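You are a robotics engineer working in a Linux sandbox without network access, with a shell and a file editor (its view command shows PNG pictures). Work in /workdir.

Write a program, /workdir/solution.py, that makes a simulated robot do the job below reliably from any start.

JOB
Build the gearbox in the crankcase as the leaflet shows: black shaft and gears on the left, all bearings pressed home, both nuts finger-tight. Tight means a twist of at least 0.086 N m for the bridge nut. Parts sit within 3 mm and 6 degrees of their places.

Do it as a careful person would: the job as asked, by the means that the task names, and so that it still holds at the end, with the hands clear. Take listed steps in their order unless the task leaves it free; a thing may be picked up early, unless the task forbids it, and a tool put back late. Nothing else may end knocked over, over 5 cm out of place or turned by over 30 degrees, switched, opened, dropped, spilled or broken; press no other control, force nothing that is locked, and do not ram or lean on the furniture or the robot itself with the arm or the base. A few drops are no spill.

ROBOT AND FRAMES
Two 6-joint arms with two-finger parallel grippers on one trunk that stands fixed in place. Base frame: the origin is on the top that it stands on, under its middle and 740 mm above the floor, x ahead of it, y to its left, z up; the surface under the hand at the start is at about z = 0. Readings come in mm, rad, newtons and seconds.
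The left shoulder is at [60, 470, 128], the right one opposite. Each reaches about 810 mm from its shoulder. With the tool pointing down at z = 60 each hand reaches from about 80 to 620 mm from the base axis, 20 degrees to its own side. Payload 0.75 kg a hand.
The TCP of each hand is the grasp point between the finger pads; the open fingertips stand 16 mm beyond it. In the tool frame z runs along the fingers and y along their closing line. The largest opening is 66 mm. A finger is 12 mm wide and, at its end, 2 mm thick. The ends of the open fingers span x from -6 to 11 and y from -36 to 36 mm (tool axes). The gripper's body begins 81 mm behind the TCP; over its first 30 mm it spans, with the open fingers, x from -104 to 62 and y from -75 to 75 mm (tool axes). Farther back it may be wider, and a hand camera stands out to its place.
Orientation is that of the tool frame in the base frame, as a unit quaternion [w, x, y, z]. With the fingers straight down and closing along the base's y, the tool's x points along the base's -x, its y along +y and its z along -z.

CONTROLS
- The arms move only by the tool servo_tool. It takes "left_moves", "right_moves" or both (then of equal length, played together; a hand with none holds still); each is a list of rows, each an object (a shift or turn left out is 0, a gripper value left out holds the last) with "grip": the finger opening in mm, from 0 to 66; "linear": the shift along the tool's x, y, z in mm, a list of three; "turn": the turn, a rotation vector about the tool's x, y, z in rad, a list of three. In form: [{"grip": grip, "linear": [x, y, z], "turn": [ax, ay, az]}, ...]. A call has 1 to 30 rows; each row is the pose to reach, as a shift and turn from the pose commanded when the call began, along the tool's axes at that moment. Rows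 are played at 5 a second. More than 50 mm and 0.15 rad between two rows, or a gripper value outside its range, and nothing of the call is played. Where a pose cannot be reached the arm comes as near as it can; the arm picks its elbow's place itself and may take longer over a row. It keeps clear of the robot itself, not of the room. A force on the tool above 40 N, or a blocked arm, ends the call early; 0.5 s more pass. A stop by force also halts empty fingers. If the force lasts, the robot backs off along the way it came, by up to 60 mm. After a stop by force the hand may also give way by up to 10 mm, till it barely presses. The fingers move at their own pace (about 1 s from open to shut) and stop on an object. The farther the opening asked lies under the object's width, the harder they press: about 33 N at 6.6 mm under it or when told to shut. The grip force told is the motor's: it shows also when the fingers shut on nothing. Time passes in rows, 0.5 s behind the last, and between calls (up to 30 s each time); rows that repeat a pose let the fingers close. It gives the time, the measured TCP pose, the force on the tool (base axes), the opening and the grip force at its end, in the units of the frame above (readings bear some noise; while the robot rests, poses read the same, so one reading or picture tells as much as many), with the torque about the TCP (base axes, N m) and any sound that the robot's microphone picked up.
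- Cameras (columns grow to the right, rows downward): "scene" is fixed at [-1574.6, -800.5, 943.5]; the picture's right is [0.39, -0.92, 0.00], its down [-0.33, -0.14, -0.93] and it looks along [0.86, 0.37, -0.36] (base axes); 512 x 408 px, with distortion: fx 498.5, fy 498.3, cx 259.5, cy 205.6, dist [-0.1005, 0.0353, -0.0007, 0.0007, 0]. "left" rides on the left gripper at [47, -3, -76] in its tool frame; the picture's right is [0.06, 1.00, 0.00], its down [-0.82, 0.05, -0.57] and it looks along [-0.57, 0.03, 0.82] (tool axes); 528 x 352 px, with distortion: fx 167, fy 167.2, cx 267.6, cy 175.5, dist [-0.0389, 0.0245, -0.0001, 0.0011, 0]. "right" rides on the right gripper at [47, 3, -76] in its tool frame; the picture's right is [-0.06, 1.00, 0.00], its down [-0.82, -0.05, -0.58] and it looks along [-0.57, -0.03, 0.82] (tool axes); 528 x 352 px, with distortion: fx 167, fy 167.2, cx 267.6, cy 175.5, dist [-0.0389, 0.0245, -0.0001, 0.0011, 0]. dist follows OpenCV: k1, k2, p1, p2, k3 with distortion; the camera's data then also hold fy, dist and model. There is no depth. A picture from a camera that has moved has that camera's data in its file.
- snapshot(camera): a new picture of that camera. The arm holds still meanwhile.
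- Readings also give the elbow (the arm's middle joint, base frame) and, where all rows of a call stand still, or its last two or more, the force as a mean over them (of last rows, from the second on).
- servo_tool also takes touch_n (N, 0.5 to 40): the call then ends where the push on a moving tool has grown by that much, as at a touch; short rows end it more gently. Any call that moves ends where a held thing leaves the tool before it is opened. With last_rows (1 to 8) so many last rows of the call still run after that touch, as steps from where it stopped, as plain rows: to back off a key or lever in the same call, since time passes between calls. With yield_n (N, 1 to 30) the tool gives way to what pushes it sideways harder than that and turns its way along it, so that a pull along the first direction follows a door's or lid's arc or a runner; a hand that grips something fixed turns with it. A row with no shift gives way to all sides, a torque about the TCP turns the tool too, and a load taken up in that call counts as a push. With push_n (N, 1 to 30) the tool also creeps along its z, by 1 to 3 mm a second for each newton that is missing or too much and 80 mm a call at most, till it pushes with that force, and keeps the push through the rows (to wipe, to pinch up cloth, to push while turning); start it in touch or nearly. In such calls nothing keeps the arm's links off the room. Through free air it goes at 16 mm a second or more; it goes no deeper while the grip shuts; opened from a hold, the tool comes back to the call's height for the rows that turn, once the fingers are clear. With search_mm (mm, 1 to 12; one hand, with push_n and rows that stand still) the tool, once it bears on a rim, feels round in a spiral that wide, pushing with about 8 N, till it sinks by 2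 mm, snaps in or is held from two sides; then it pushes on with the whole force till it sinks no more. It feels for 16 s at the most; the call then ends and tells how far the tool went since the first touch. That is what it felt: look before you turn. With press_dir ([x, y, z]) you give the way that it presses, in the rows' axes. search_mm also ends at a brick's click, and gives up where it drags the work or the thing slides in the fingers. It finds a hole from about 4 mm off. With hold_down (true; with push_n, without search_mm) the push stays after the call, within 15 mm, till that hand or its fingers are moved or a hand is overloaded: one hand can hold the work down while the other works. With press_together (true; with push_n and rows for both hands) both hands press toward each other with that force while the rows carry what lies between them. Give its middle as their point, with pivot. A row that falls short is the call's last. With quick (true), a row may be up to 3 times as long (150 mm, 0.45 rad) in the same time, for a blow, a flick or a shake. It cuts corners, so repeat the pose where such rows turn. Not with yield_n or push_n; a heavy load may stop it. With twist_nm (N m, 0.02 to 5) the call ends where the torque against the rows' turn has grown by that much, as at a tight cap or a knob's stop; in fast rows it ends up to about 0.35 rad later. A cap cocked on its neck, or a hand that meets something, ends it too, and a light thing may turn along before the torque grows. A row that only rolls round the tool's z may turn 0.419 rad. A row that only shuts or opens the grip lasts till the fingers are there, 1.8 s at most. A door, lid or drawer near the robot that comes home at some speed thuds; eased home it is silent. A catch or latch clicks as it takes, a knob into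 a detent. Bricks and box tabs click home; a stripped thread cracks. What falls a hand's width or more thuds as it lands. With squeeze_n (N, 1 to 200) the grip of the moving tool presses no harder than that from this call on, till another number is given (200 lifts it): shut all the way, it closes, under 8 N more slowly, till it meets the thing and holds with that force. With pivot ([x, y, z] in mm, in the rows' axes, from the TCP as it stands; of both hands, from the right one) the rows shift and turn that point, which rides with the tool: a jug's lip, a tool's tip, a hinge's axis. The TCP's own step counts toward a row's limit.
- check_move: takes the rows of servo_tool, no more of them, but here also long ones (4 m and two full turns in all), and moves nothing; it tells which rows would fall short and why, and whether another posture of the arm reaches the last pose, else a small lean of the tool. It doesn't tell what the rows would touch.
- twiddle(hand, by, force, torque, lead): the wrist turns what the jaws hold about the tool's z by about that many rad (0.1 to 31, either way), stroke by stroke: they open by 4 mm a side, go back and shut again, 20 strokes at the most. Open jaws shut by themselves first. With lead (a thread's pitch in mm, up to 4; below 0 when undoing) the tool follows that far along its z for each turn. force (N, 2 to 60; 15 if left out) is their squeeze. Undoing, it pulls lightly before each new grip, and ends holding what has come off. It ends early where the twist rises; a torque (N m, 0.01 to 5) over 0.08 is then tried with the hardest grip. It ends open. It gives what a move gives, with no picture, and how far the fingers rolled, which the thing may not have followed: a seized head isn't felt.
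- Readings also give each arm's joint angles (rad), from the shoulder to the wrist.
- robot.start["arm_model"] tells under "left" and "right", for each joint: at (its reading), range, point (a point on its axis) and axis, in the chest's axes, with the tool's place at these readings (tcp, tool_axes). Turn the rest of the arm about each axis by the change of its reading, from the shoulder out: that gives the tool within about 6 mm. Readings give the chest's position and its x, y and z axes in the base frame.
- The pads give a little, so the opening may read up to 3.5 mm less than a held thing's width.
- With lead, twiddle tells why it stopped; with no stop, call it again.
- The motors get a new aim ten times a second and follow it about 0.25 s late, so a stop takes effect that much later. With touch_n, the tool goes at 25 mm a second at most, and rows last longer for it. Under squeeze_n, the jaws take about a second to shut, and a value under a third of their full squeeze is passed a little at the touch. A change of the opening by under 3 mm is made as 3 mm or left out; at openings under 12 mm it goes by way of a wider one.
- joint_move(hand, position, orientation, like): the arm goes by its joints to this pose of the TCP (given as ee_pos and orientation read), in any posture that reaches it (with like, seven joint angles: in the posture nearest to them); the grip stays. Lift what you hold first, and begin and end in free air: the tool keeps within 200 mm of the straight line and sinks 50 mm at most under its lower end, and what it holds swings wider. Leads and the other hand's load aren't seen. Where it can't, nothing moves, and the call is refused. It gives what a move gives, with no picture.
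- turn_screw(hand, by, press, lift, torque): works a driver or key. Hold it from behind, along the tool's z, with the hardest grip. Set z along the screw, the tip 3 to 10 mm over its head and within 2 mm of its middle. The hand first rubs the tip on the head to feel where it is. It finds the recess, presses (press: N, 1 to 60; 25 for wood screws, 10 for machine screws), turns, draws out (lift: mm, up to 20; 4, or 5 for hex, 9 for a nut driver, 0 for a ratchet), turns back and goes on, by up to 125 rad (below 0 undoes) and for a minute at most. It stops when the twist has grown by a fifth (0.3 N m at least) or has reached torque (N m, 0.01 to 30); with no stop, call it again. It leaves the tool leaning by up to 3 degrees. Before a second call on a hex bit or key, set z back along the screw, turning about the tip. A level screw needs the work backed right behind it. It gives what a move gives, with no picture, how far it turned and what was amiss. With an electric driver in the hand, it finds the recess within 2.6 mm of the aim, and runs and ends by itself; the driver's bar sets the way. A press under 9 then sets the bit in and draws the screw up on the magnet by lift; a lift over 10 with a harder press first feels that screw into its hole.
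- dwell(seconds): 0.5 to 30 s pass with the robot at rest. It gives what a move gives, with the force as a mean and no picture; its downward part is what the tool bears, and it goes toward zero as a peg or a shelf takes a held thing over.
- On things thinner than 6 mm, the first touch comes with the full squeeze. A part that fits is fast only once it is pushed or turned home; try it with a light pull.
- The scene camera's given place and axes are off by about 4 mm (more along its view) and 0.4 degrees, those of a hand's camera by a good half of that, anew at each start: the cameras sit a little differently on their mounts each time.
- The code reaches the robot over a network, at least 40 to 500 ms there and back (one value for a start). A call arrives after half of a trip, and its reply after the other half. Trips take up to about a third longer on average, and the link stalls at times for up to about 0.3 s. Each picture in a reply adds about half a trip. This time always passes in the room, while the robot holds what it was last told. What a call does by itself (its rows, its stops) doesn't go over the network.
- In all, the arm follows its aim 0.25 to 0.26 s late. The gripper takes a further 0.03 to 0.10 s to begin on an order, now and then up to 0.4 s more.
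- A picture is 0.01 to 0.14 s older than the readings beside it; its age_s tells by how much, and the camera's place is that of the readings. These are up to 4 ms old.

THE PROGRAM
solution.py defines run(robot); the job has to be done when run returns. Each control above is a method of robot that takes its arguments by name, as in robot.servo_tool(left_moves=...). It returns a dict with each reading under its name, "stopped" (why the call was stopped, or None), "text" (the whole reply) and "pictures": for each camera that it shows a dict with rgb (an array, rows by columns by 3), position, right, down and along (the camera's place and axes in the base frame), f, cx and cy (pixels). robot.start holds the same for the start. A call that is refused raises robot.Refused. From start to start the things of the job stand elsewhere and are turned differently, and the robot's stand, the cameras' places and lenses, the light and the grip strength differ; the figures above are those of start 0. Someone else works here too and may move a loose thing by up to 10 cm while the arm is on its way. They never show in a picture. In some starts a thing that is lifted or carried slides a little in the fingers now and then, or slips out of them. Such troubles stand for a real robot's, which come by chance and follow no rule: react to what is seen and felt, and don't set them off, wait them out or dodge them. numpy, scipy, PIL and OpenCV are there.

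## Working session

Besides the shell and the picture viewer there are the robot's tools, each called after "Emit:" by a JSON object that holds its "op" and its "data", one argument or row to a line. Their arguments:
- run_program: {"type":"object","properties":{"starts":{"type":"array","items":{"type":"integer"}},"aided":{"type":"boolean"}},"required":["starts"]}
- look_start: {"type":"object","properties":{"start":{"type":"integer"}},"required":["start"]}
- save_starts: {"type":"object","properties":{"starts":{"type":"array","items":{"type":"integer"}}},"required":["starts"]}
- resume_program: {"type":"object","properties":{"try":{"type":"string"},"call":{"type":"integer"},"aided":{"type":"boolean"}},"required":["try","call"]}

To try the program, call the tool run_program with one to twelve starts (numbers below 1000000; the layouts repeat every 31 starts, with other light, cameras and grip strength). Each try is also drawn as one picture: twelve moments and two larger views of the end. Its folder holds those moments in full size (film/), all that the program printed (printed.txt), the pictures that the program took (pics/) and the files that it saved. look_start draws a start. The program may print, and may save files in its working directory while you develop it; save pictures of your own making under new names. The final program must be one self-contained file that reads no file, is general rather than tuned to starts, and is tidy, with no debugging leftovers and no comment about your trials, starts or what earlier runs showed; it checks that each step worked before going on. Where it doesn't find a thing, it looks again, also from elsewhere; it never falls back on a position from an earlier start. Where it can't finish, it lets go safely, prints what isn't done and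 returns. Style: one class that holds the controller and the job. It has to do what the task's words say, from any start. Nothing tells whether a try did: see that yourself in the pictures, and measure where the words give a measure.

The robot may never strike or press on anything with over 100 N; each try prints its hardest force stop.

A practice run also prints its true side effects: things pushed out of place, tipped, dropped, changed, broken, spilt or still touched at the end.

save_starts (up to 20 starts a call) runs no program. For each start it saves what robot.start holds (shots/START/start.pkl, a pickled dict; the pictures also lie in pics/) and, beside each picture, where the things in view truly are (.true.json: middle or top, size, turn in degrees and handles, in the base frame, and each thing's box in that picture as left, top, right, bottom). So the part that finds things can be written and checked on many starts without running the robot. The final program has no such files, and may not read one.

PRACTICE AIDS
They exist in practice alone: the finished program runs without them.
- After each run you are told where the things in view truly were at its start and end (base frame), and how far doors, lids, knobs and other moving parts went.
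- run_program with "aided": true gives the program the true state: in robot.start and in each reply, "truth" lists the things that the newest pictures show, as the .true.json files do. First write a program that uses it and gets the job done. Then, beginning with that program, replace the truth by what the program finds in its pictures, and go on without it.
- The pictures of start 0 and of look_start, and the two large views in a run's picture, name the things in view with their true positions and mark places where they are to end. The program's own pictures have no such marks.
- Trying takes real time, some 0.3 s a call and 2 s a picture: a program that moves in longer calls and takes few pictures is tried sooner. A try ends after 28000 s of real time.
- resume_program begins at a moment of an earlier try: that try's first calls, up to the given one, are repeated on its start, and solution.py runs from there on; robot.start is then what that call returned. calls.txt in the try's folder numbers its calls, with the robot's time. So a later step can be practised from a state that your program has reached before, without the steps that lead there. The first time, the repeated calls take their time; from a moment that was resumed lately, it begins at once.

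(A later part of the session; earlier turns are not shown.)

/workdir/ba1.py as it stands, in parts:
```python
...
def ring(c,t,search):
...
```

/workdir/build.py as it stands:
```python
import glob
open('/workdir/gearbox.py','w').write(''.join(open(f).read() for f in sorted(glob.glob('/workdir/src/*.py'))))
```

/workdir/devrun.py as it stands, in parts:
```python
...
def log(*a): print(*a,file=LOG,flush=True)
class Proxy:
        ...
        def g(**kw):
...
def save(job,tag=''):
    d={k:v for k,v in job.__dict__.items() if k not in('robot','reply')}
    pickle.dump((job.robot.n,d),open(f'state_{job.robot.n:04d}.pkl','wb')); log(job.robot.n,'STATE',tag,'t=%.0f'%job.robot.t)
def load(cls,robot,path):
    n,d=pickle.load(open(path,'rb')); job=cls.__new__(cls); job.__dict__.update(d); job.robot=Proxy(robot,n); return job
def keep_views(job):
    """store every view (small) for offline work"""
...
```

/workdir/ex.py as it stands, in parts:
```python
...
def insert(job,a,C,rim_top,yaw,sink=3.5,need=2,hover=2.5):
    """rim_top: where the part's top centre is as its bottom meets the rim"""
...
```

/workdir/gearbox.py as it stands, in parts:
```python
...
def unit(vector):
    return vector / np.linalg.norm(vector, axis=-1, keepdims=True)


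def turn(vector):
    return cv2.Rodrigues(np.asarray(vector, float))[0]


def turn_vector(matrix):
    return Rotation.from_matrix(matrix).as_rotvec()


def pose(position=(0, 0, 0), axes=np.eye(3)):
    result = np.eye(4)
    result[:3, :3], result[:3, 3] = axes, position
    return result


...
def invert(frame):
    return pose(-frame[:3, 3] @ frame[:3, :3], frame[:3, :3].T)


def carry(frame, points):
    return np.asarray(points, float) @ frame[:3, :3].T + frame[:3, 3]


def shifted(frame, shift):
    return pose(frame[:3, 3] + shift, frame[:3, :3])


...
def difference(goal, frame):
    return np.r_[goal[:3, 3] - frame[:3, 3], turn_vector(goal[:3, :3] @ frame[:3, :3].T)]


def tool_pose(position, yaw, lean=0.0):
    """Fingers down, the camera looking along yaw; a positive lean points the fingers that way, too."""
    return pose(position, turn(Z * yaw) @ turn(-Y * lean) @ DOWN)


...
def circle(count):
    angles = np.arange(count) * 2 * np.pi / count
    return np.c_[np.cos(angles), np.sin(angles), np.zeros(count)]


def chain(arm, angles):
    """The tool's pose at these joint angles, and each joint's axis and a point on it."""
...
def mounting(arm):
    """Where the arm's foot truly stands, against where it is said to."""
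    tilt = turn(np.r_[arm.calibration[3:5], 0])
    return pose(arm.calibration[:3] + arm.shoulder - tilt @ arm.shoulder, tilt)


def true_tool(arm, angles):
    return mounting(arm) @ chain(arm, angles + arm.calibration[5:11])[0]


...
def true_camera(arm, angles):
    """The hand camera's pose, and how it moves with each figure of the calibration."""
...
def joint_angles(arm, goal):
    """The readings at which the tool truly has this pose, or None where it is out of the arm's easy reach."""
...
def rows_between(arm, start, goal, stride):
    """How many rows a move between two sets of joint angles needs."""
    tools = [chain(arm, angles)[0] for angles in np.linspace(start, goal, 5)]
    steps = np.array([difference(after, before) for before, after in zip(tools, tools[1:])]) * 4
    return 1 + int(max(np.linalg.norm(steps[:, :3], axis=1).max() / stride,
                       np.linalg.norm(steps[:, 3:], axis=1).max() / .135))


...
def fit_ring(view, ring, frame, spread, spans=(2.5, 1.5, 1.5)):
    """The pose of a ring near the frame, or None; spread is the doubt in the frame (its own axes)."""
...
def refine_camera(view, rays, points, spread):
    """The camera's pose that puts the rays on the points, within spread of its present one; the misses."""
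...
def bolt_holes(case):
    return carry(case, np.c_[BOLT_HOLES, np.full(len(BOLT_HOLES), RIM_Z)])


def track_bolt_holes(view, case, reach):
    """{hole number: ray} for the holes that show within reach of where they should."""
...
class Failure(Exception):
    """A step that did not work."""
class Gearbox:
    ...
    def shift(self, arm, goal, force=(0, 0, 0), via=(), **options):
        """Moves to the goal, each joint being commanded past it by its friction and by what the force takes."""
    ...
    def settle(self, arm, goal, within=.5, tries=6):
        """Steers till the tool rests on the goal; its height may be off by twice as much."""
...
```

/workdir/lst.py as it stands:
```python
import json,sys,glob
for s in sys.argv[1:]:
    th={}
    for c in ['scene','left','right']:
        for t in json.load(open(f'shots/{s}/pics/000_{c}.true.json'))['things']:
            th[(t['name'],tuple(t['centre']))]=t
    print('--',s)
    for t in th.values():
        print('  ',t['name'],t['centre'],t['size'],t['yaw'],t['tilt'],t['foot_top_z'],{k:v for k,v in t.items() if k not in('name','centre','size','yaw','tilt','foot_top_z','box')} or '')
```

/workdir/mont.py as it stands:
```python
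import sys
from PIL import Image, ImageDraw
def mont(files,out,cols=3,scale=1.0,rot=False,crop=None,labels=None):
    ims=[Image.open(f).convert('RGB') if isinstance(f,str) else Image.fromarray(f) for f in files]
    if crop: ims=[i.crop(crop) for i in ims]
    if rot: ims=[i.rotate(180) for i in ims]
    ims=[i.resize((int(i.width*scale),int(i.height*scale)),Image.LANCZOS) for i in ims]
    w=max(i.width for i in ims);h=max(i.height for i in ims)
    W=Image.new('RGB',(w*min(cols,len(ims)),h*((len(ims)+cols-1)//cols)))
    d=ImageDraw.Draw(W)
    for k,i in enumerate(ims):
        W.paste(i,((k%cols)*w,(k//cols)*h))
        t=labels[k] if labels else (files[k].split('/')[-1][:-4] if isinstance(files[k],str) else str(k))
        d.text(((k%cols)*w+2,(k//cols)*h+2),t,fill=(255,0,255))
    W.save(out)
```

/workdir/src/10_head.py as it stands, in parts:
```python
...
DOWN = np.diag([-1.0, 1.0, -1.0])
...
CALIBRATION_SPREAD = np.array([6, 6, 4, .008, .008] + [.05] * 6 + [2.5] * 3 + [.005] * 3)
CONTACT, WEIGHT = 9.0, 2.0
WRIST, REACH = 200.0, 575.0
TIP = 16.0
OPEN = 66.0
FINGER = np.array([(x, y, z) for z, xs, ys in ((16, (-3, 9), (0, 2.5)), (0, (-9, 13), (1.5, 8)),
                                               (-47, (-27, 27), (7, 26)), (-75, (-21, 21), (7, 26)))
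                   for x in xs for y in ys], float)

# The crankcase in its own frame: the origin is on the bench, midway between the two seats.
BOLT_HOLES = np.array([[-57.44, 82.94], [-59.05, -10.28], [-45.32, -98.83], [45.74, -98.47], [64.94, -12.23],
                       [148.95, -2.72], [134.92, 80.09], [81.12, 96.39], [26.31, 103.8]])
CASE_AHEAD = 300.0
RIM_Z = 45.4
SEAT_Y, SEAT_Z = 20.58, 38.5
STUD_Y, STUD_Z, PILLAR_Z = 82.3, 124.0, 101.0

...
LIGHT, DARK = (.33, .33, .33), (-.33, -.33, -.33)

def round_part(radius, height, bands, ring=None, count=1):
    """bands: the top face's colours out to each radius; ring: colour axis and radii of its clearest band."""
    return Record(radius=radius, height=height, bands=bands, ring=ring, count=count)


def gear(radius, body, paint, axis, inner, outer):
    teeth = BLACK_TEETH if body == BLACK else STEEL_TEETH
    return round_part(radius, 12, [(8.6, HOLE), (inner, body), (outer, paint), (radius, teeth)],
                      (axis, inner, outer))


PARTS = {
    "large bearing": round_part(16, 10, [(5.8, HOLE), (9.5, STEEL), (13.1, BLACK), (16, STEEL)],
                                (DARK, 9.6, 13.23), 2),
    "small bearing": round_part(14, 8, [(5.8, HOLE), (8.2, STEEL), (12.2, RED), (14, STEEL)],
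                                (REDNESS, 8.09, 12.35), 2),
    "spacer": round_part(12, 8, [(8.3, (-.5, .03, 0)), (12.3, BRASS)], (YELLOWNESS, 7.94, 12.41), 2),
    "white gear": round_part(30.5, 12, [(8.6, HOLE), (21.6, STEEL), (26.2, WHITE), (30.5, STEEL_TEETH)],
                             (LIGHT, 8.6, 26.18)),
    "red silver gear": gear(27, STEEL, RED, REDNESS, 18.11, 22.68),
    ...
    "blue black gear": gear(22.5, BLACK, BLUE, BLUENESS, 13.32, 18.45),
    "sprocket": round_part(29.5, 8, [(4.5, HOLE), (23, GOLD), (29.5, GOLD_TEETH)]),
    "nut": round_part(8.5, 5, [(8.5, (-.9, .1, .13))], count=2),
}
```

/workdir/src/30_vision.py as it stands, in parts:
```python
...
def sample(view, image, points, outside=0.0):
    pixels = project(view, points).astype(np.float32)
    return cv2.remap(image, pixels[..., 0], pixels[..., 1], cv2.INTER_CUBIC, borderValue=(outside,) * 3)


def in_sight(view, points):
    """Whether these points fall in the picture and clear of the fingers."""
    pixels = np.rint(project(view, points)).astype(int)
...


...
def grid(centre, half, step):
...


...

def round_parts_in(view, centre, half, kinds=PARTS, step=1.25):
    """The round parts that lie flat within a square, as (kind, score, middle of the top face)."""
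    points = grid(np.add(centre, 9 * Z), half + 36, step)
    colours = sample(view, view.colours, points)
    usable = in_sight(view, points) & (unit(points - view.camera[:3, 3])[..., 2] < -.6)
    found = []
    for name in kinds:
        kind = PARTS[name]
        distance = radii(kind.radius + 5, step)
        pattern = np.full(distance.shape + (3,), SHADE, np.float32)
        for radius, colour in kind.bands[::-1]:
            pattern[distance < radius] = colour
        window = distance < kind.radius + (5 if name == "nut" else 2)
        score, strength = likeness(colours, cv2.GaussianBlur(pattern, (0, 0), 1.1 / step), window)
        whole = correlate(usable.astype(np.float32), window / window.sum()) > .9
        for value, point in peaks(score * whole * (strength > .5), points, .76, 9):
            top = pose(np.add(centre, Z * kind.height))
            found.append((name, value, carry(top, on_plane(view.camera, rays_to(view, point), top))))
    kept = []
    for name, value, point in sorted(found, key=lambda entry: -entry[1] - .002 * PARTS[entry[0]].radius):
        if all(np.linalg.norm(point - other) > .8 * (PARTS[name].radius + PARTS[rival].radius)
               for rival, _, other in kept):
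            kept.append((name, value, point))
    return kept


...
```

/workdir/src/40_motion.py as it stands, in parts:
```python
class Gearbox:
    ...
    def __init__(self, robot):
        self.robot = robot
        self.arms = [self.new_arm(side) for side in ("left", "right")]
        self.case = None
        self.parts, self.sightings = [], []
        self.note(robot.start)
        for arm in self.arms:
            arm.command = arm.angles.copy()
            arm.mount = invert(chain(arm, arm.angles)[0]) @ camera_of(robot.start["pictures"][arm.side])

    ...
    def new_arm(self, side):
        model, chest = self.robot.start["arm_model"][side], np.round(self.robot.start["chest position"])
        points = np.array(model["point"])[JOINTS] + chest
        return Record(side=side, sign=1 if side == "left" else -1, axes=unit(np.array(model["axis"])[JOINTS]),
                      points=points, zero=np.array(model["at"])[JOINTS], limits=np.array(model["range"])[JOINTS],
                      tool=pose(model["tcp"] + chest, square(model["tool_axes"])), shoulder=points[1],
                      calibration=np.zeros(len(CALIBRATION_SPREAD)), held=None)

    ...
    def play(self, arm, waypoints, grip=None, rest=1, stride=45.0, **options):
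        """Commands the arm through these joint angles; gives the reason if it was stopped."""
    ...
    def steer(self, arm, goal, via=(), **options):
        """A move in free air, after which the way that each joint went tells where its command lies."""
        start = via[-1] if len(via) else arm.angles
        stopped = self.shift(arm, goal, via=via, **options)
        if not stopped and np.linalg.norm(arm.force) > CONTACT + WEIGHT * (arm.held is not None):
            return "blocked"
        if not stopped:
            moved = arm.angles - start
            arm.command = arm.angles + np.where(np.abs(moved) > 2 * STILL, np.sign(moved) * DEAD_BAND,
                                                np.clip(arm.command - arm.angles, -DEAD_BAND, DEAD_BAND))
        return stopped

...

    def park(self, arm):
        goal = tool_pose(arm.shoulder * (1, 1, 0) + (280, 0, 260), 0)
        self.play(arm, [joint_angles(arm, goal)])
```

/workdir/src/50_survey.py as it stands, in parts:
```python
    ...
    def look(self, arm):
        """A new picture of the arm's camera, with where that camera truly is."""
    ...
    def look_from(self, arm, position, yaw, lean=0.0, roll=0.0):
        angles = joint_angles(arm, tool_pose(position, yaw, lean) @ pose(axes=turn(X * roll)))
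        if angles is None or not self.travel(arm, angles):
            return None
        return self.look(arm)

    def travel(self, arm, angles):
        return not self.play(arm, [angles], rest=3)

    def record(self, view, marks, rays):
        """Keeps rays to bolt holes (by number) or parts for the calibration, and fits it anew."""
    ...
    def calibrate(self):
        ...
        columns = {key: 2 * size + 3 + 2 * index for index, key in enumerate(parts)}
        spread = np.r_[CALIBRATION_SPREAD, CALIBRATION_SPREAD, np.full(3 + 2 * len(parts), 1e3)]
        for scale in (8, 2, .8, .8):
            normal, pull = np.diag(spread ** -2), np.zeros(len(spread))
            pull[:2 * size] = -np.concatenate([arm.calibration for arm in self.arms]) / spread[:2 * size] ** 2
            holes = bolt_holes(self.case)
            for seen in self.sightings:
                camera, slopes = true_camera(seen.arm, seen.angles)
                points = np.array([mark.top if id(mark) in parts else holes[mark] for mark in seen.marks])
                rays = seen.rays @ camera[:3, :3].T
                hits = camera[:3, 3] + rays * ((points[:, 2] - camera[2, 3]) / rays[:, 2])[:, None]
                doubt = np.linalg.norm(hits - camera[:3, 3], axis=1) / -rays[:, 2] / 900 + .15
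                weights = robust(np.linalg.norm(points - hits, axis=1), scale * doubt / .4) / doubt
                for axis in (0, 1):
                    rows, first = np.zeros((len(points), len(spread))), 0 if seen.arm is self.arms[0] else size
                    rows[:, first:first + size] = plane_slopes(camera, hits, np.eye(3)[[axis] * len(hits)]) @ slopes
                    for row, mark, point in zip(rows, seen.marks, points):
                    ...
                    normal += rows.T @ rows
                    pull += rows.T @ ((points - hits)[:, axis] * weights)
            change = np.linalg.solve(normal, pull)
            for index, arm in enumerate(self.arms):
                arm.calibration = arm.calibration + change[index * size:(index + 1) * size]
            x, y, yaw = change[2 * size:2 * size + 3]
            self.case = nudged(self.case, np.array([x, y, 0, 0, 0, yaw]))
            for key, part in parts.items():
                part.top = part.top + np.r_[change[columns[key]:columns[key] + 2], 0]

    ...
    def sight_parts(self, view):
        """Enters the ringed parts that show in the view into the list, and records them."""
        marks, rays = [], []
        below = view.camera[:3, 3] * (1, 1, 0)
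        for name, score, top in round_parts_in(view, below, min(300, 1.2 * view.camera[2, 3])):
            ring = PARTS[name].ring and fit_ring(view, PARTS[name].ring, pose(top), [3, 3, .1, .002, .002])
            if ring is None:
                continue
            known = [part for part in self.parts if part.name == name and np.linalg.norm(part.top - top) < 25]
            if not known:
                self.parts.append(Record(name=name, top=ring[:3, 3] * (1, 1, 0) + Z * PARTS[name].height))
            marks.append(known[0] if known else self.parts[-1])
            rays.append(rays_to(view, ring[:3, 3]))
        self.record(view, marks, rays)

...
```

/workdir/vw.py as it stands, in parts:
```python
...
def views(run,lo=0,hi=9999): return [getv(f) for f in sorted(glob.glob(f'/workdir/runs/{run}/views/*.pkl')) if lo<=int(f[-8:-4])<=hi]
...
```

View /workdir/v/a.png

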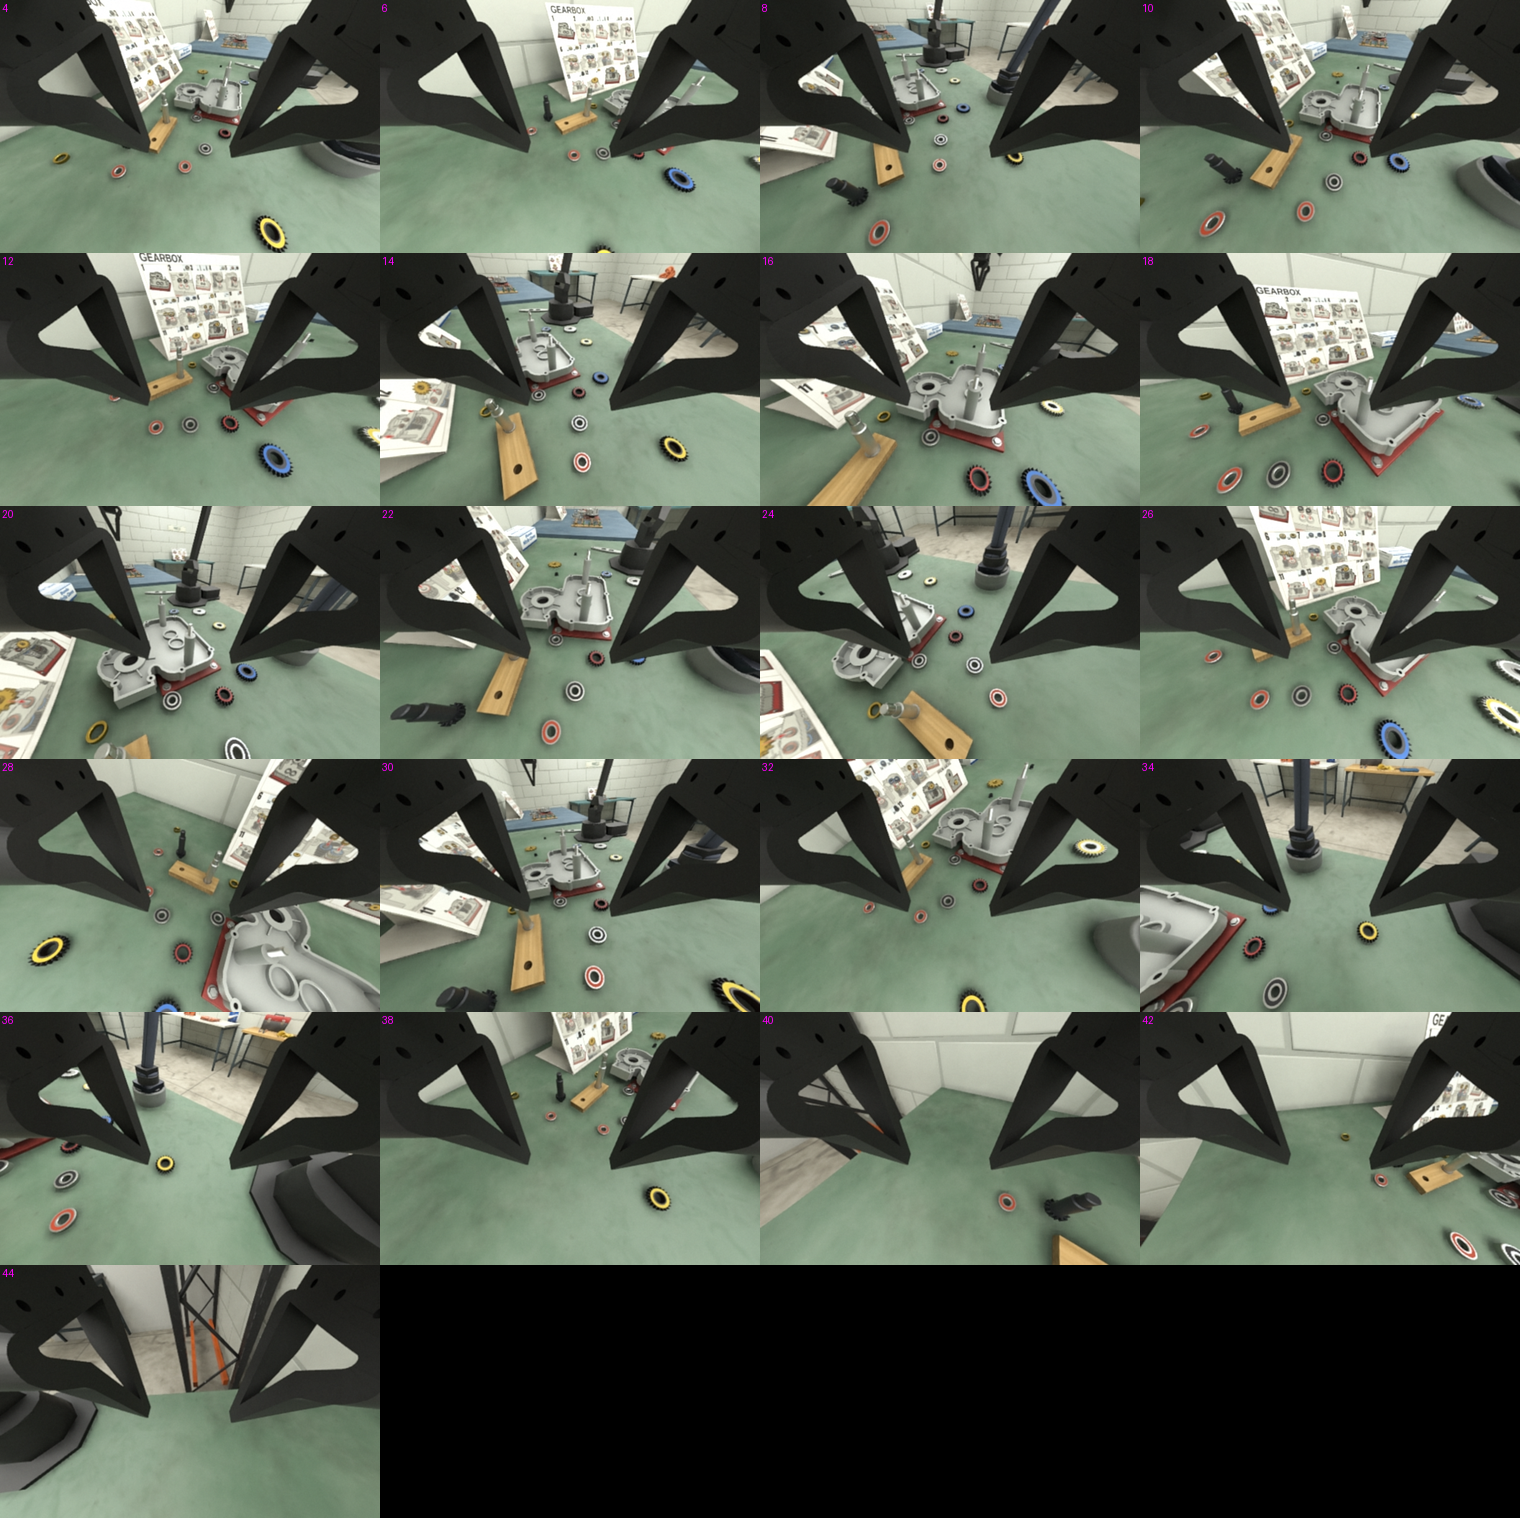

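```bash
cd /workdir; head -3 runs/018_start10/calls.txt; sed -n 66,72p runs/018_start10/calls.txt; cat runs/008_start10/log.txt; python3 lst.py 10; cat an8.py | head -40; tail -30 runs/018_start10/texts.txt
```

```text
1 1.3 s servo_tool
2 3.5 s servo_tool
3 6.9 s servo_tool
66 164.1 s servo_tool
67 164.4 s snapshot
68 168.9 s servo_tool
69 172.1 s servo_tool
70 174.2 s servo_tool
71 174.5 s snapshot
72 176.1 s servo_tool
left 36 24 [0.   0.   0.71] [ 0.   -0.49  0.    0.44  0.03  1.39  2.53 -1.1 ] [ 1.45 -1.12 -4.71] [-0.33  0.1   0.06]
right 68 43 [-0.49 -2.92  0.05] [-0.09 -0.11  0.52 -0.07  0.19  1.88 -3.55 -3.29] [-0.36  3.39 -2.59] [-0.08 -0.09 -0.1 ]
[275.7   53.82   0.  ] 0.019713005507222544
red silver gear [402.57 -71.5   12.  ] 6
large bearing [341.73 217.48  10.  ] 7
red black gear [198.5  313.77  12.  ] 6
yellow black gear [125.62 308.45  12.  ] 4
large bearing [252.48 223.95  10.  ] 4
blue black gear [131.64 207.66  12.  ] 1
small bearing [285.   374.94   8.  ] 5
small bearing [376.7  419.75   8.  ] 5
spacer [413.3  372.95   8.  ] 5
blue silver gear [ 153.01 -253.37   12.  ] 6
white gear [ 223.02 -164.06   12.  ] 5
yellow silver gear [  89.82 -166.84   12.  ] 2
68 STATE  t=169
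-- 10
   main shaft [354.0, 311.0, 42.0] [28.0, 27.0, 83.0] 119.0 0 [0.0, 84.0] 
   output shaft [412.0, 221.0, 56.0] [21.0, 21.0, 97.0] -92.0 0 [7.0, 104.0] 
   white ringed silver gear [219.0, -167.0, 6.0] [61.0, 61.0, 12.0] -88.0 0 [0.0, 12.0] 
   red ringed black gear [204.0, 312.0, 6.0] [35.0, 34.0, 12.0] 91.0 0 [0.0, 12.0] 
   red ringed silver gear [401.0, -78.0, 6.0] [54.0, 54.0, 12.0] -102.0 0 [0.0, 12.0] 
   yellow ringed black gear [131.0, 308.0, 6.0] [40.0, 40.0, 12.0] 60.0 0 [0.0, 12.0] 
   yellow ringed silver gear [86.0, -167.0, 6.0] [49.0, 49.0, 12.0] -108.0 0 [0.0, 12.0] 
   blue ringed black gear [135.0, 206.0, 6.0] [45.0, 45.0, 12.0] -47.0 0 [0.0, 12.0] 
   blue ringed silver gear [147.0, -255.0, 6.0] [43.0, 44.0, 12.0] -17.0 0 [0.0, 12.0] 
   brass spacer [420.0, 367.0, 4.0] [24.0, 24.0, 8.0] 89.0 0 [0.0, 8.0] 
   brass spacer [208.0, 503.0, 4.0] [24.0, 24.0, 8.0] 165.0 0 [0.0, 8.0] 
   bearing bridge [541.0, -202.0, 5.0] [186.0, 41.0, 10.0] 165.0 0 [0.0, 10.0] 
   front sprocket [368.0, -415.0, 6.0] [59.0, 59.0, 12.0] -142.0 0 [0.0, 12.0] 
   large bearing [345.0, 212.0, 5.0] [32.0, 32.0, 10.0] -71.0 0 [0.0, 10.0] 
   large bearing [256.0, 221.0, 5.0] [32.0, 32.0, 10.0] 83.0 0 [0.0, 10.0] 
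   small bearing [292.0, 371.0, 4.0] [28.0, 28.0, 8.0] -73.0 0 [0.0, 8.0] 
from geo import *
from mont import *
np.set_printoptions(linewidth=250,suppress=True)
import collections
def views():
    D=pickle.load(open('runs/005_start10/log.pkl','rb'));PR,n,X=pickle.load(open('v/ba.pkl','rb'))
    for l,pr,k in zip(D['log'],PR,n):
        if k>=3: c=Cam(l['pic']);c.p,c.R=pr;yield c,D['start']['truth'],l
    for r in ('runs/007_start7','runs/007_start2'):
        D=pickle.load(open(r+'/log.pkl','rb'));_,O=pickle.load(open(r+'/poses.pkl','rb'))
        for l,o in zip(D['log'],O):
            if o['n']>=3: c=Cam(l['pic']);c.p,c.R=o['p'],o['R'];yield c,D['start']['truth'],l
if __name__=='__main__':
  P=collections.defaultdict(list)
  for c,T,l in views():
    for t in T:
        if 'shaft' in t['name'] or 'bearing bridge'==t['name']: continue
        C=np.array([*t['centre'][:2],t['foot_top_z'][1]]);d=C-c.p;uv=c.proj(C)
        if -d[2]/np.linalg.norm(d)>.7 and 40<uv[0]<490 and 20<uv[1]<135: P[t['name']].append(c.ortho(*C,36,.5))
  ims=[];lab=[]
  for k,v in P.items():
    print(k,len(v)); 
    for i in np.linspace(0,len(v)-1,12).astype(int): ims.append(v[i]);lab.append('')
  mont(ims,'v/a.png',cols=12,labels=lab,scale=.8)
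chest position: [-0.0, -0.1, 128.0]
chest axes: [[1.0, 0.0, 0.0], [0.0, 1.0, 0.0], [0.0, 0.0, 1.0]]
head pan, tilt: [0.068, 1.084]
### 158 servo_tool {'left_moves': 6} 
 t: 307.1
left_ee_pos: [255.1, 212.2, 59.7]
left_orientation: [0.017, 0.536, 0.844, -0.002]
left_wrist_force: [-1.6, 2.1, -0.2]
left_mean force: [-0.06, -0.32, -4.01]
left_torque: [-0.15, -0.06, 0.03]
left_gripper_width: 0.0
left_grasp_force: 19.1
left_joint angles: [0.927, 0.026, 0.0, 2.135, -0.009, 0.948, -0.199]
left_elbow: [101.2, 416.0, 425.8]
right_ee_pos: [327.7, -476.4, 259.7]
right_orientation: [-0.031, 0.034, 0.999, -0.013]
right_wrist_force: [0.8, 0.0, 0.8]
right_mean force: [0.23, -0.24, -0.18]
right_torque: [-0.02, -0.04, -0.02]
right_gripper_width: 66.0
right_grasp_force: 0.1
right_joint angles: [-0.005, -0.257, 0.0, 1.74, -0.024, 1.721, 0.058]
right_elbow: [42.0, -470.0, 433.1]
left joints allow a turn about the tool's z of: [2.793, -3.142]
chest position: [-0.0, -0.1, 128.0]
chest axes: [[1.0, 0.0, 0.0], [0.0, 1.0, 0.0], [0.0, 0.0, 1.0]]
head pan, tilt: [0.068, 1.084]
stopped in row 6 (left hand): the held thing left the tool; the commanded pose is now the measured one
### 159 snapshot {'camera': 'left'} 
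 taken
```

```bash
cd /workdir; cp -r src src_v1; cat > src/25_solids.py <<'E'


def solid(frame, radius, height, length=0.0, width=0.0):
    """A body under the frame's origin: an upright cylinder, drawn out along x by length and along y by width."""
    return Record(inverse=invert(frame @ pose(-Z * height / 2)), half=np.array([length, width, height]) / 2, radius=radius)


def clearance(balls, solids):
    """The least gap between balls (x, y, z, radius) and solids."""
    least = np.inf
    for body in solids:
        over = np.abs(carry(body.inverse, balls[:, :3])) - body.half
        aside = np.linalg.norm(np.maximum(over[:, :2], 0), axis=1) - body.radius
        gaps = np.hypot(np.maximum(aside, 0), np.maximum(over[:, 2], 0)) + np.minimum(np.maximum(aside, over[:, 2]), 0)
        least = min(least, (gaps - balls[:, 3]).min())
    return least


def carry_balls(frame, balls):
    return np.c_[carry(frame, balls[:, :3]), balls[:, 3]]


def hand_balls(width):
    """Balls that fill the gripper, in the tool's frame."""
    sections, balls = FINGER.reshape(-1, 4, 3)[::-1], []
    for z in (15, 10, 4, -4, -14, -28, -44, -62):
        x0, y0, x1, y1 = (np.interp(z, sections[:, 0, 2], sections[:, corner, axis]) for corner in (0, 3) for axis in (0, 1))
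        radius = (y1 - y0) / 2
        balls += [(x, side * (width + y0 + y1) / 2, z, radius)
                  for x in np.linspace(x0 + radius, x1 - radius, 4) for side in (1, -1)]
    return np.r_[balls, BODY]


def thing_balls(kind):
    """Balls that fill a part, in its own frame."""
    radius = min(kind.radius, max(kind.height / 2, 6))
    rim = circle(12) * (kind.radius - radius)
    return np.array([(*(point + (x, 0, z)), radius) for point in rim
                     for x in np.linspace(-kind.length / 2, kind.length / 2, 1 + int(kind.length / 20))
                     for z in np.linspace(-radius, radius - kind.height, 1 + int(kind.height / 15))])
E
python3 - <<'E'
import re
p='/workdir/src/10_head.py'; s=open(p).read()
s=s.replace('''                   for x in xs for y in ys], float)
''','''                   for x in xs for y in ys], float)
BODY = np.array([(x, y, -92, 19) for x in (-19, 4) for y in (-60, -40, -20, 0, 20, 40, 60)]
                + [(-60, 0, -118, 27), (-91, 0, -118, 27), (52, 0, -84, 15)]
                + [(0, 0, z, 44) for z in (-135, -168, -200)], float)
CRUISE = 185.0
''')
s=s.replace("return Record(radius=radius, height=height, bands=bands, ring=ring, count=count)","return Record(radius=radius, height=height, length=0.0, bands=bands, ring=ring, count=count)")
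s=s.replace('''    "nut": round_part(8.5, 5, [(8.5, (-.9, .1, .13))], count=2),
''','''    "nut": round_part(8.5, 10, [(8.5, (-.9, .1, .13))], count=2),
    "bridge": Record(radius=20.5, height=10, length=145.0, bands=None, ring=None),
    "main shaft": Record(radius=14, height=83, length=0.0, bands=None, ring=None),
    "output shaft": Record(radius=10.5, height=97, length=0.0, bands=None, ring=None),
    "board": Record(radius=22, height=16, length=84.0, bands=None, ring=None),
''').replace('round_part(29.5, 8,','round_part(29.5, 12,')
open(p,'w').write(s)
p='/workdir/src/30_vision.py'; s=open(p).read()
s=s.replace("def round_parts_in(view, centre, half, kinds=PARTS, step=1.25):","def round_parts_in(view, centre, half, kinds=[k for k in PARTS if PARTS[k].bands], step=1.25):")
open(p,'w').write(s)
p='/workdir/src/50_survey.py'; s=open(p).read()
s=s.replace('''    def travel(self, arm, angles):
        return not self.play(arm, [angles], rest=3)

''','')
s=s.replace("mark.top if","mark.frame[:3, 3] if").replace("part.top = part.top + np.r_[change[columns[key]:columns[key] + 2], 0]","part.frame = shifted(part.frame, np.r_[change[columns[key]:columns[key] + 2], 0])")
s=s.replace("np.linalg.norm(part.top - top)","np.linalg.norm(part.frame[:3, 3] - top)").replace("Record(name=name, top=ring[:3, 3] * (1, 1, 0) + Z * PARTS[name].height)","Record(name=name, frame=pose(ring[:3, 3] * (1, 1, 0) + Z * PARTS[name].height))")
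s=s.replace('''        angles = joint_angles(arm, tool_pose(position, yaw, lean) @ pose(axes=turn(X * roll)))
        if angles is None or not self.travel(arm, angles):
            return None
        return self.look(arm)''','''        goal = tool_pose(position, yaw, lean) @ pose(axes=turn(X * roll))
        return self.look(arm) if self.travel(arm, goal) else None''')
open(p,'w').write(s)
p='/workdir/src/40_motion.py'; s=open(p).read()
s=s[:s.index("    def park(self, arm):")].rstrip()+"\n"
s=s.replace("calibration=np.zeros(len(CALIBRATION_SPREAD)), held=None)","calibration=np.zeros(len(CALIBRATION_SPREAD)), held=None, load=None, parked=False)")
s=s.replace("if not stopped and np.linalg.norm(arm.force) > CONTACT + WEIGHT * (arm.held is not None):","if not stopped and np.linalg.norm(arm.force * (.5, .5, 1)) > CONTACT:")
open(p,'w').write(s)
E
cat > src/45_routes.py <<'E'

    # Keeping clear.

    def solids(self, skip=()):
        """What stands on the bench, as far as it is known."""
        found = [solid(pose(600 * Z), 50, 600)]
        for arm in self.arms:
            foot = arm.shoulder * (1, 1, 0)
            found += [solid(pose(foot + 75 * Z), 115, 75), solid(pose(foot + 190 * Z), 85, 190)]
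        if self.case is not None:
            found += [solid(self.case @ pose((0, 0, RIM_Z)), 20, RIM_Z, 90, 180),
                      solid(self.case @ pose((110, 45, RIM_Z)), 20, RIM_Z, 70, 90),
                      solid(self.case @ pose((0, 0, 8)), 5, 8, 150, 235),
                      solid(self.case @ pose((0, 0, 130)), 21, 130, 0, 150),
                      solid(pose((self.leaflet, self.case[1, 3], 0), turn(Y * LEAFLET_LEAN)) @ pose((5, 0, 310)), 5, 310, 0, 450)]
        for thing in self.things:
            if not any(thing is other for other in skip) and not any(thing is arm.load for arm in self.arms):
                kind = PARTS[thing.name]
                found.append(solid(thing.frame, kind.radius, kind.height, kind.length))
        return found

    def balls(self, arm, angles, width):
        """Balls that fill the forearm, the hand and its load."""
        tool, _, points = chain(arm, angles + arm.calibration[5:11])
        hand = hand_balls(width)
        if arm.load is not None:
            hand = np.r_[hand, carry_balls(arm.held, thing_balls(PARTS[arm.load.name]))]
        forearm = np.c_[np.linspace(points[2], points[4], 6)[1:-1], np.full(4, 40.0)]
        return carry_balls(mounting(arm), np.r_[carry_balls(tool, hand), forearm])

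    def raised(self, arm, angles):
        """The joint angles with the hand and its load above everything, drawn in if need be."""
        tool = true_tool(arm, angles)
        rise = CRUISE - TIP - self.balls(arm, angles, arm.width)[:, 2].min()
        inward = unit((arm.shoulder - tool[:3, 3]) * (1, 1, 0))
        for drawn in range(0, 200, 20):
            found = joint_angles(arm, shifted(tool, Z * max(rise, 0) + inward * drawn))
            if found is not None:
                return found
        return angles

    def home(self, arm):
        return tool_pose(arm.shoulder * (1, 1, 0) + (270, -40 * arm.sign, 265), 0)

    def travel(self, arm, goal, grip=None):
        """Goes to a pose in free air by the first route that keeps clear of everything; tells whether it did."""
        angles = joint_angles(arm, goal)
        if angles is None:
            return False
        for other in self.arms:
            if other is not arm and not other.parked:
                self.park(other)
        solids, width = self.solids() + [solid(pose(), 3000, 100)], max(arm.width, grip or 0)
        gap = lambda posture: clearance(self.balls(arm, posture, width), solids)
        margin = min(MARGIN, gap(arm.angles) - 2, gap(angles) - 2)
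        up, over, home = self.raised(arm, arm.angles), self.raised(arm, angles), joint_angles(arm, self.home(arm))
        for via in ([], [up], [over], [up, over], [up, home, over]):
            stops = [arm.angles, *via, angles]
            if all(gap(posture) > margin for a, b in zip(stops, stops[1:])
                   for posture in np.linspace(a, b, 2 + rows_between(arm, a, b, 25))):
                break
        arm.parked = False
        return not self.steer(arm, goal, via=[stop for stop in via for _ in range(2)], rest=3, grip=grip)

    def park(self, arm):
        arm.parked = True
        self.travel(arm, self.home(arm))
        arm.parked = True
E
python3 - <<'E'
import re
p='/workdir/src/10_head.py'; s=open(p).read()
s=s.replace("CRUISE = 185.0\n","CRUISE, MARGIN = 180.0, 22.0\n").replace("CONTACT, WEIGHT = 9.0, 2.0","CONTACT = 8.0").replace("RIM_Z = 45.4\n","RIM_Z = 45.4\nLEAFLET_LEAN = .33\n")
open(p,'w').write(s)
for p in ('/workdir/src/40_motion.py','/workdir/src/50_survey.py'):
    s=open(p).read(); s=s.replace("self.parts","self.things").replace("        self.case = None\n","        self.case, self.leaflet = None, 490.0\n"); open(p,'w').write(s)
E
python3 build.py; python3 -c "import gearbox"; python3 - <<'E'
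import sys; sys.path.insert(0,'/workdir')
from vw import *
vs=[v for v in views('008_start10')]
print([v.n for v in vs])
# case outline in own frame
P=grid((50,0,0),170,.5)
ims=[]
for z in (8,45.4):
    acc=[]
    for v in vs:
        if v.case is None or v.n<12: continue
        W=carry(vs[-1].case,P+Z*z); v.camera=true_camera([u for u in vs if u.side==v.side][-1].arm,v.angles)[0]
        im=sample(v,v.rgb,W); ok=in_sight(v,W)&(unit(W-v.camera[:3,3])[...,2]<-.5); im[~ok]=np.nan; acc.append(im)
    ims.append(np.nan_to_num(np.nanmedian(acc,0)).clip(0,255).astype(np.uint8)[::-1,::-1].copy())
mont(ims,'v/a.png',cols=2)
E
```

```text
[4, 6, 8, 10, 12, 14, 16, 18, 20, 22, 24, 26, 28, 30, 32, 35, 38, 40, 42, 44, 46, 48, 50, 52, 54, 56, 58, 60, 62, 64, 67]
```

View /workdir/v/a.png

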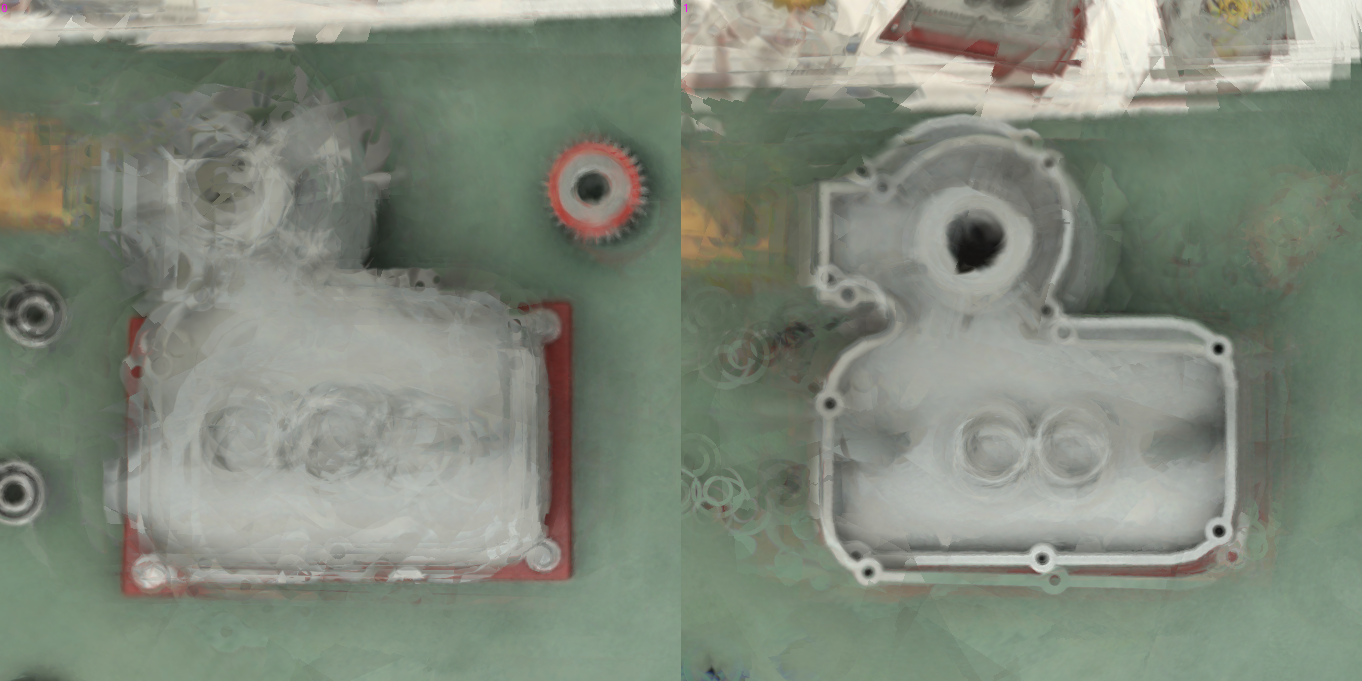

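```bash
cd /workdir; python3 - <<'E'
p='/workdir/src/45_routes.py'; s=open(p).read()
a=s.index("            found += [solid(self.case @ pose((0, 0, RIM_Z))"); b=s.index("                      solid(self.case @ pose((0, 0, 130))")
s=s[:a]+'''            found += [solid(self.case @ pose((-4, 0, RIM_Z)), 20, RIM_Z, 85, 175),
                      solid(self.case @ pose((106, 44, RIM_Z)), 20, RIM_Z, 78, 96),
                      solid(self.case @ pose((0, 0, 12)), 2, 12, 146, 226),
'''+s[b:]
open(p,'w').write(s)
E
cat > src/60_handling.py <<'E'

    # Picking up and carrying.

    def tool(self, arm):
        return true_tool(arm, arm.angles)

    def grips(self, arm, thing, lean):
        """The ways to grip a thing at this lean, as (cost, yaw), best first."""
        kind, solids, found = PARTS[thing.name], self.solids([thing]), []
        hand = hand_balls(min(OPEN, kind.width + 12))
        along = np.arctan2(thing.frame[1, 0], thing.frame[0, 0])
        for yaw in along + np.arange(0, 2 * np.pi - .01, kind.symmetry):
            goal = grip_pose(thing.frame, yaw, lean, kind.depth)
            postures = [joint_angles(arm, shifted(goal, Z * rise)) for rise in (0, HOVER)]
            if all(angles is not None for angles in postures):
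                gap = min(clearance(carry_balls(shifted(goal, Z * rise), hand), solids) for rise in (0, HOVER / 2))
                if gap > 0:
                    found.append((20 / (gap + .5) + strain(arm, postures[1]), yaw))
        return sorted(found)

    def take(self, arm, thing, yaw, lean):
        """Picks up a thing that is about where the list has it."""
        kind = PARTS[thing.name]
        goal = lambda rise: shifted(grip_pose(thing.frame, yaw, lean, kind.depth), Z * rise)
        if not self.travel(arm, goal(HOVER), grip=min(OPEN, kind.width + 12)):
            raise Failure(f"the way to the {thing.name} is blocked")
        if not self.locate(self.look(arm), thing):
            raise Failure(f"the {thing.name} is not where it was")
        self.settle(arm, goal(kind.depth + 4), within=1.2)
        self.settle(arm, goal(0), within=.6)
        self.play(arm, [], grip=0, rest=3)
        if abs(arm.width + 1.5 - kind.width) > 3:
            raise Failure(f"the {thing.name} was missed")
        arm.load, arm.held = thing, invert(self.tool(arm)) @ thing.frame
        self.steer(arm, shifted(self.tool(arm), Z * HOVER), stride=12)

    def carrying(self, arm, top, yaw):
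        """The tool's pose that holds its load upright with the middle of its top there."""
        tool = pose(axes=turn(Z * yaw) @ turn(np.cross(DOWN @ arm.held[:3, 2], Z) / np.sinc(np.arccos(min(1, -arm.held[2, 2])) / np.pi)) @ DOWN)
        return shifted(tool, top - (tool @ arm.held)[:3, 3])

    def sight_site(self, arm):
        """Looks at the bolt holes from where the hand is: the view, and the move that puts the arm's model right."""
        view = self.look(arm)
        rays, believed = track_bolt_holes(view, self.case, 4), view.camera
        if len(rays) >= 2:
            view.camera, _ = refine_camera(view, np.array(list(rays.values())), bolt_holes(self.case)[list(rays)],
                                           [1] * 3 + [.003] * 3)
        return view, view.camera @ invert(believed)
E
cat >> src/20_geometry.py <<'E'


def grip_pose(frame, yaw, lean, depth):
    """The pads' middles on a part's axis, their tips that deep under its top."""
    return tool_pose(carry(frame, -Z * depth), yaw, lean) @ pose((-PAD_X, 0, -TIP))


def strain(arm, angles):
    """Grows as the arm stretches and its wrist twists, where it moves less exactly."""
    wrist = chain(arm, angles)[2][4] - arm.shoulder
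    return (max(0, np.linalg.norm(wrist) - 440) / 90) ** 2 + .08 * angles[5] ** 2 + .3 * angles[3] ** 2
E
python3 - <<'E'
p='/workdir/src/10_head.py'; s=open(p).read()
s=s.replace("TIP = 16.0\n","TIP, PAD_X = 16.0, 3.0\n").replace("CRUISE, MARGIN = 180.0, 22.0","CRUISE, MARGIN, HOVER = 180.0, 22.0, 35.0")
s=s.replace("def round_part(radius, height, bands, ring=None, count=1):","def round_part(radius, height, bands, ring=None, count=1, depth=5.0):")
s=s.replace("return Record(radius=radius, height=height, length=0.0, bands=bands, ring=ring, count=count)","return Record(radius=radius, height=height, length=0.0, width=2 * radius, depth=depth, symmetry=np.pi / 12,\n                  bands=bands, ring=ring, count=count)")
s=s.replace("(axis, inner, outer))","(axis, inner, outer), depth=8.5)").replace("(LIGHT, 8.6, 26.18))","(LIGHT, 8.6, 26.18), depth=8.5)")
s=s.replace("length=145.0,","length=145.0, width=41, depth=7, symmetry=np.pi,").replace("height=83, length=0.0,","height=83, length=0.0, width=12, depth=10, symmetry=np.pi / 12,").replace("height=97, length=0.0,","height=97, length=0.0, width=12, depth=14, symmetry=np.pi / 12,")
open(p,'w').write(s)
E
python3 build.py; cat > ex.py <<'E'
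"""experiment helpers"""
from devrun import *
from gearbox import *
np.set_printoptions(precision=1)
TN={'large bearing':'large bearing','small bearing':'small bearing','spacer':'brass spacer','white gear':'white ringed silver gear','sprocket':'front sprocket','nut':'bridge nut','bridge':'bearing bridge','main shaft':'main shaft','output shaft':'output shaft'}
for c in('red','yellow','blue'):
    for b in('silver','black'): TN[f'{c} {b} gear']=f'{c} ringed {b} gear'
def T(a): return true_tool(a,a.angles)
def truth(job,name):
    return [(t['centre'],t.get('tilt'),t['foot_top_z'],t.get('yaw')) for t in (job.robot.truth or []) if name in t['name']]
def last(job): return ' | '.join(l for l in job.reply['text'].split('\n') if not l.startswith(('t:','left_','right_','chest','head',' t:')) and 'joints allow' not in l)
def tomine(job,xy0=(276.2,49.8)):
    return lambda x,y,z:carry(job.case,(x-xy0[0],y-xy0[1],z))
def named(job,name): return [t for t in job.things if t.name==name and not getattr(t,'done',0)]
class Dev(Gearbox):
    def locate(s,view,thing):
        k=PARTS[thing.name]
        if k.ring:
            r=fit_ring(view,k.ring,thing.frame,[3,3,.1,.002,.002])
            if r is None: return False
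            log(s.robot.n,'located',thing.name,r[:3,3]-thing.frame[:3,3]); thing.frame=pose(np.r_[r[:2,3],thing.frame[2,3]])
        return True
    def inhand(s,a,v,C=np.eye(4)):
        k=PARTS[a.load.name]; r=fit_ring(v,k.ring,C@T(a)@a.held,[2,2,2,.05,.05]); h=invert(C@T(a))@r
        log(s.robot.n,'held',a.held[:3,3],h[:3,3],np.degrees(turn_vector(a.held[:3,:3].T@h[:3,:3]))); a.held=h
    def press(s,a,goal,forces):
        s.settle(a,shifted(goal,2*Z),within=.6)
        for F in forces:
            st=s.shift(a,goal,force=-F*Z,stride=5,rest=3); log(s.robot.n,'press',F,a.force,difference(T(a),goal)[:3],np.degrees(difference(T(a),goal)[3:]),last(s))
            if st or 'snap' in s.reply['text']: break
        s.shift(a,shifted(goal,8*Z),stride=10); log(s.robot.n,'off',a.force,difference(T(a),goal)[:3])
def old(robot):
    job=load(Dev,robot,'/workdir/runs/008_start10/state_0068.pkl'); job.things=job.parts; job.leaflet=487
    for p in job.things: p.frame=pose(p.top)
    for a in job.arms: a.load=None; a.parked=True
    m=tomine(job)
    job.things+=[Record(name='main shaft',frame=pose(m(354,311,83.5))),Record(name='output shaft',frame=pose(m(412,221,104))),Record(name='board',frame=pose(m(413,256,16),turn(Z*(np.radians(88)+.02)))),
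      Record(name='bridge',frame=pose(m(541,-202,10),turn(Z*(np.radians(165)+.02)))),Record(name='sprocket',frame=pose(m(368,-415,12))),Record(name='spacer',frame=pose(m(208,503,8)))]
    return job
E
cat > solution.py <<'E'
import sys; sys.path.insert(0,'/workdir')
from ex import *
def run(robot):
    job=old(robot); keep_views(job); L,R=job.arms; lean=.15
    for sy in (-1,1):
        part=named(job,'large bearing')[0]; g=job.grips(L,part,lean); log(g[:3])
        job.take(L,part,g[0][1],lean)
        seat=carry(job.case,(-.2,sy*SEAT_Y,SEAT_Z)); yaw=-np.pi/2+.4
        job.travel(L,job.carrying(L,seat+Z*22,yaw))
        v,C=job.sight_site(L); job.inhand(L,v,C); log('fix',carry(C,seat)-seat)
        where=lambda:(C@T(L)@L.held)[:3,3]-seat-10*Z
        goal=invert(C)@job.carrying(L,seat+(0,0,12),yaw); ok=job.settle(L,goal,within=.5); w0=where()
        job.shift(L,shifted(goal,-6.5*Z),stride=2,rest=1); log(job.robot.n,ok,w0,'->',where(),L.force)
        job.play(L,[],grip=37,rest=2); L.held=L.load=None; part.done=1; part.frame=pose(seat+2*Z)
        job.steer(L,shifted(goal,4*Z)); v=job.look(L); v.camera=C@v.camera
        r=fit_ring(v,PARTS[part.name].ring,pose(seat+3*Z),[2,2,4,.15,.15],spans=(3.5,2.5,1.5,1.5)); log('after',r[:3,3]-seat,np.degrees(r[:2,2]),truth(job,'large'))
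        job.play(L,[],grip=22)
        job.press(L,invert(C)@grip_pose(pose(seat+2.5*Z),yaw,0,0),(6,12,18,25,32))
        v=job.look(L); v.camera=C@v.camera
        r=fit_ring(v,PARTS[part.name].ring,pose(seat+2*Z),[2,2,4,.15,.15]); log('pressed',r is not None and (r[:3,3]-seat,np.degrees(r[:2,2])),truth(job,'large'))
    job.travel(L,tool_pose(seat+(0,100,150),yaw)); save(job)
    for name in ('output shaft','main shaft'):
        part=named(job,name)[0]; g=job.grips(L,part,.2); log(name,g)
        for _,yaw in g[:1]+g[4:5]:
            for rise in (60,35,10):
                job.travel(L,shifted(grip_pose(part.frame,yaw,.2,0),Z*rise),grip=40); job.look(L)
E
```

```text
(no output)
```

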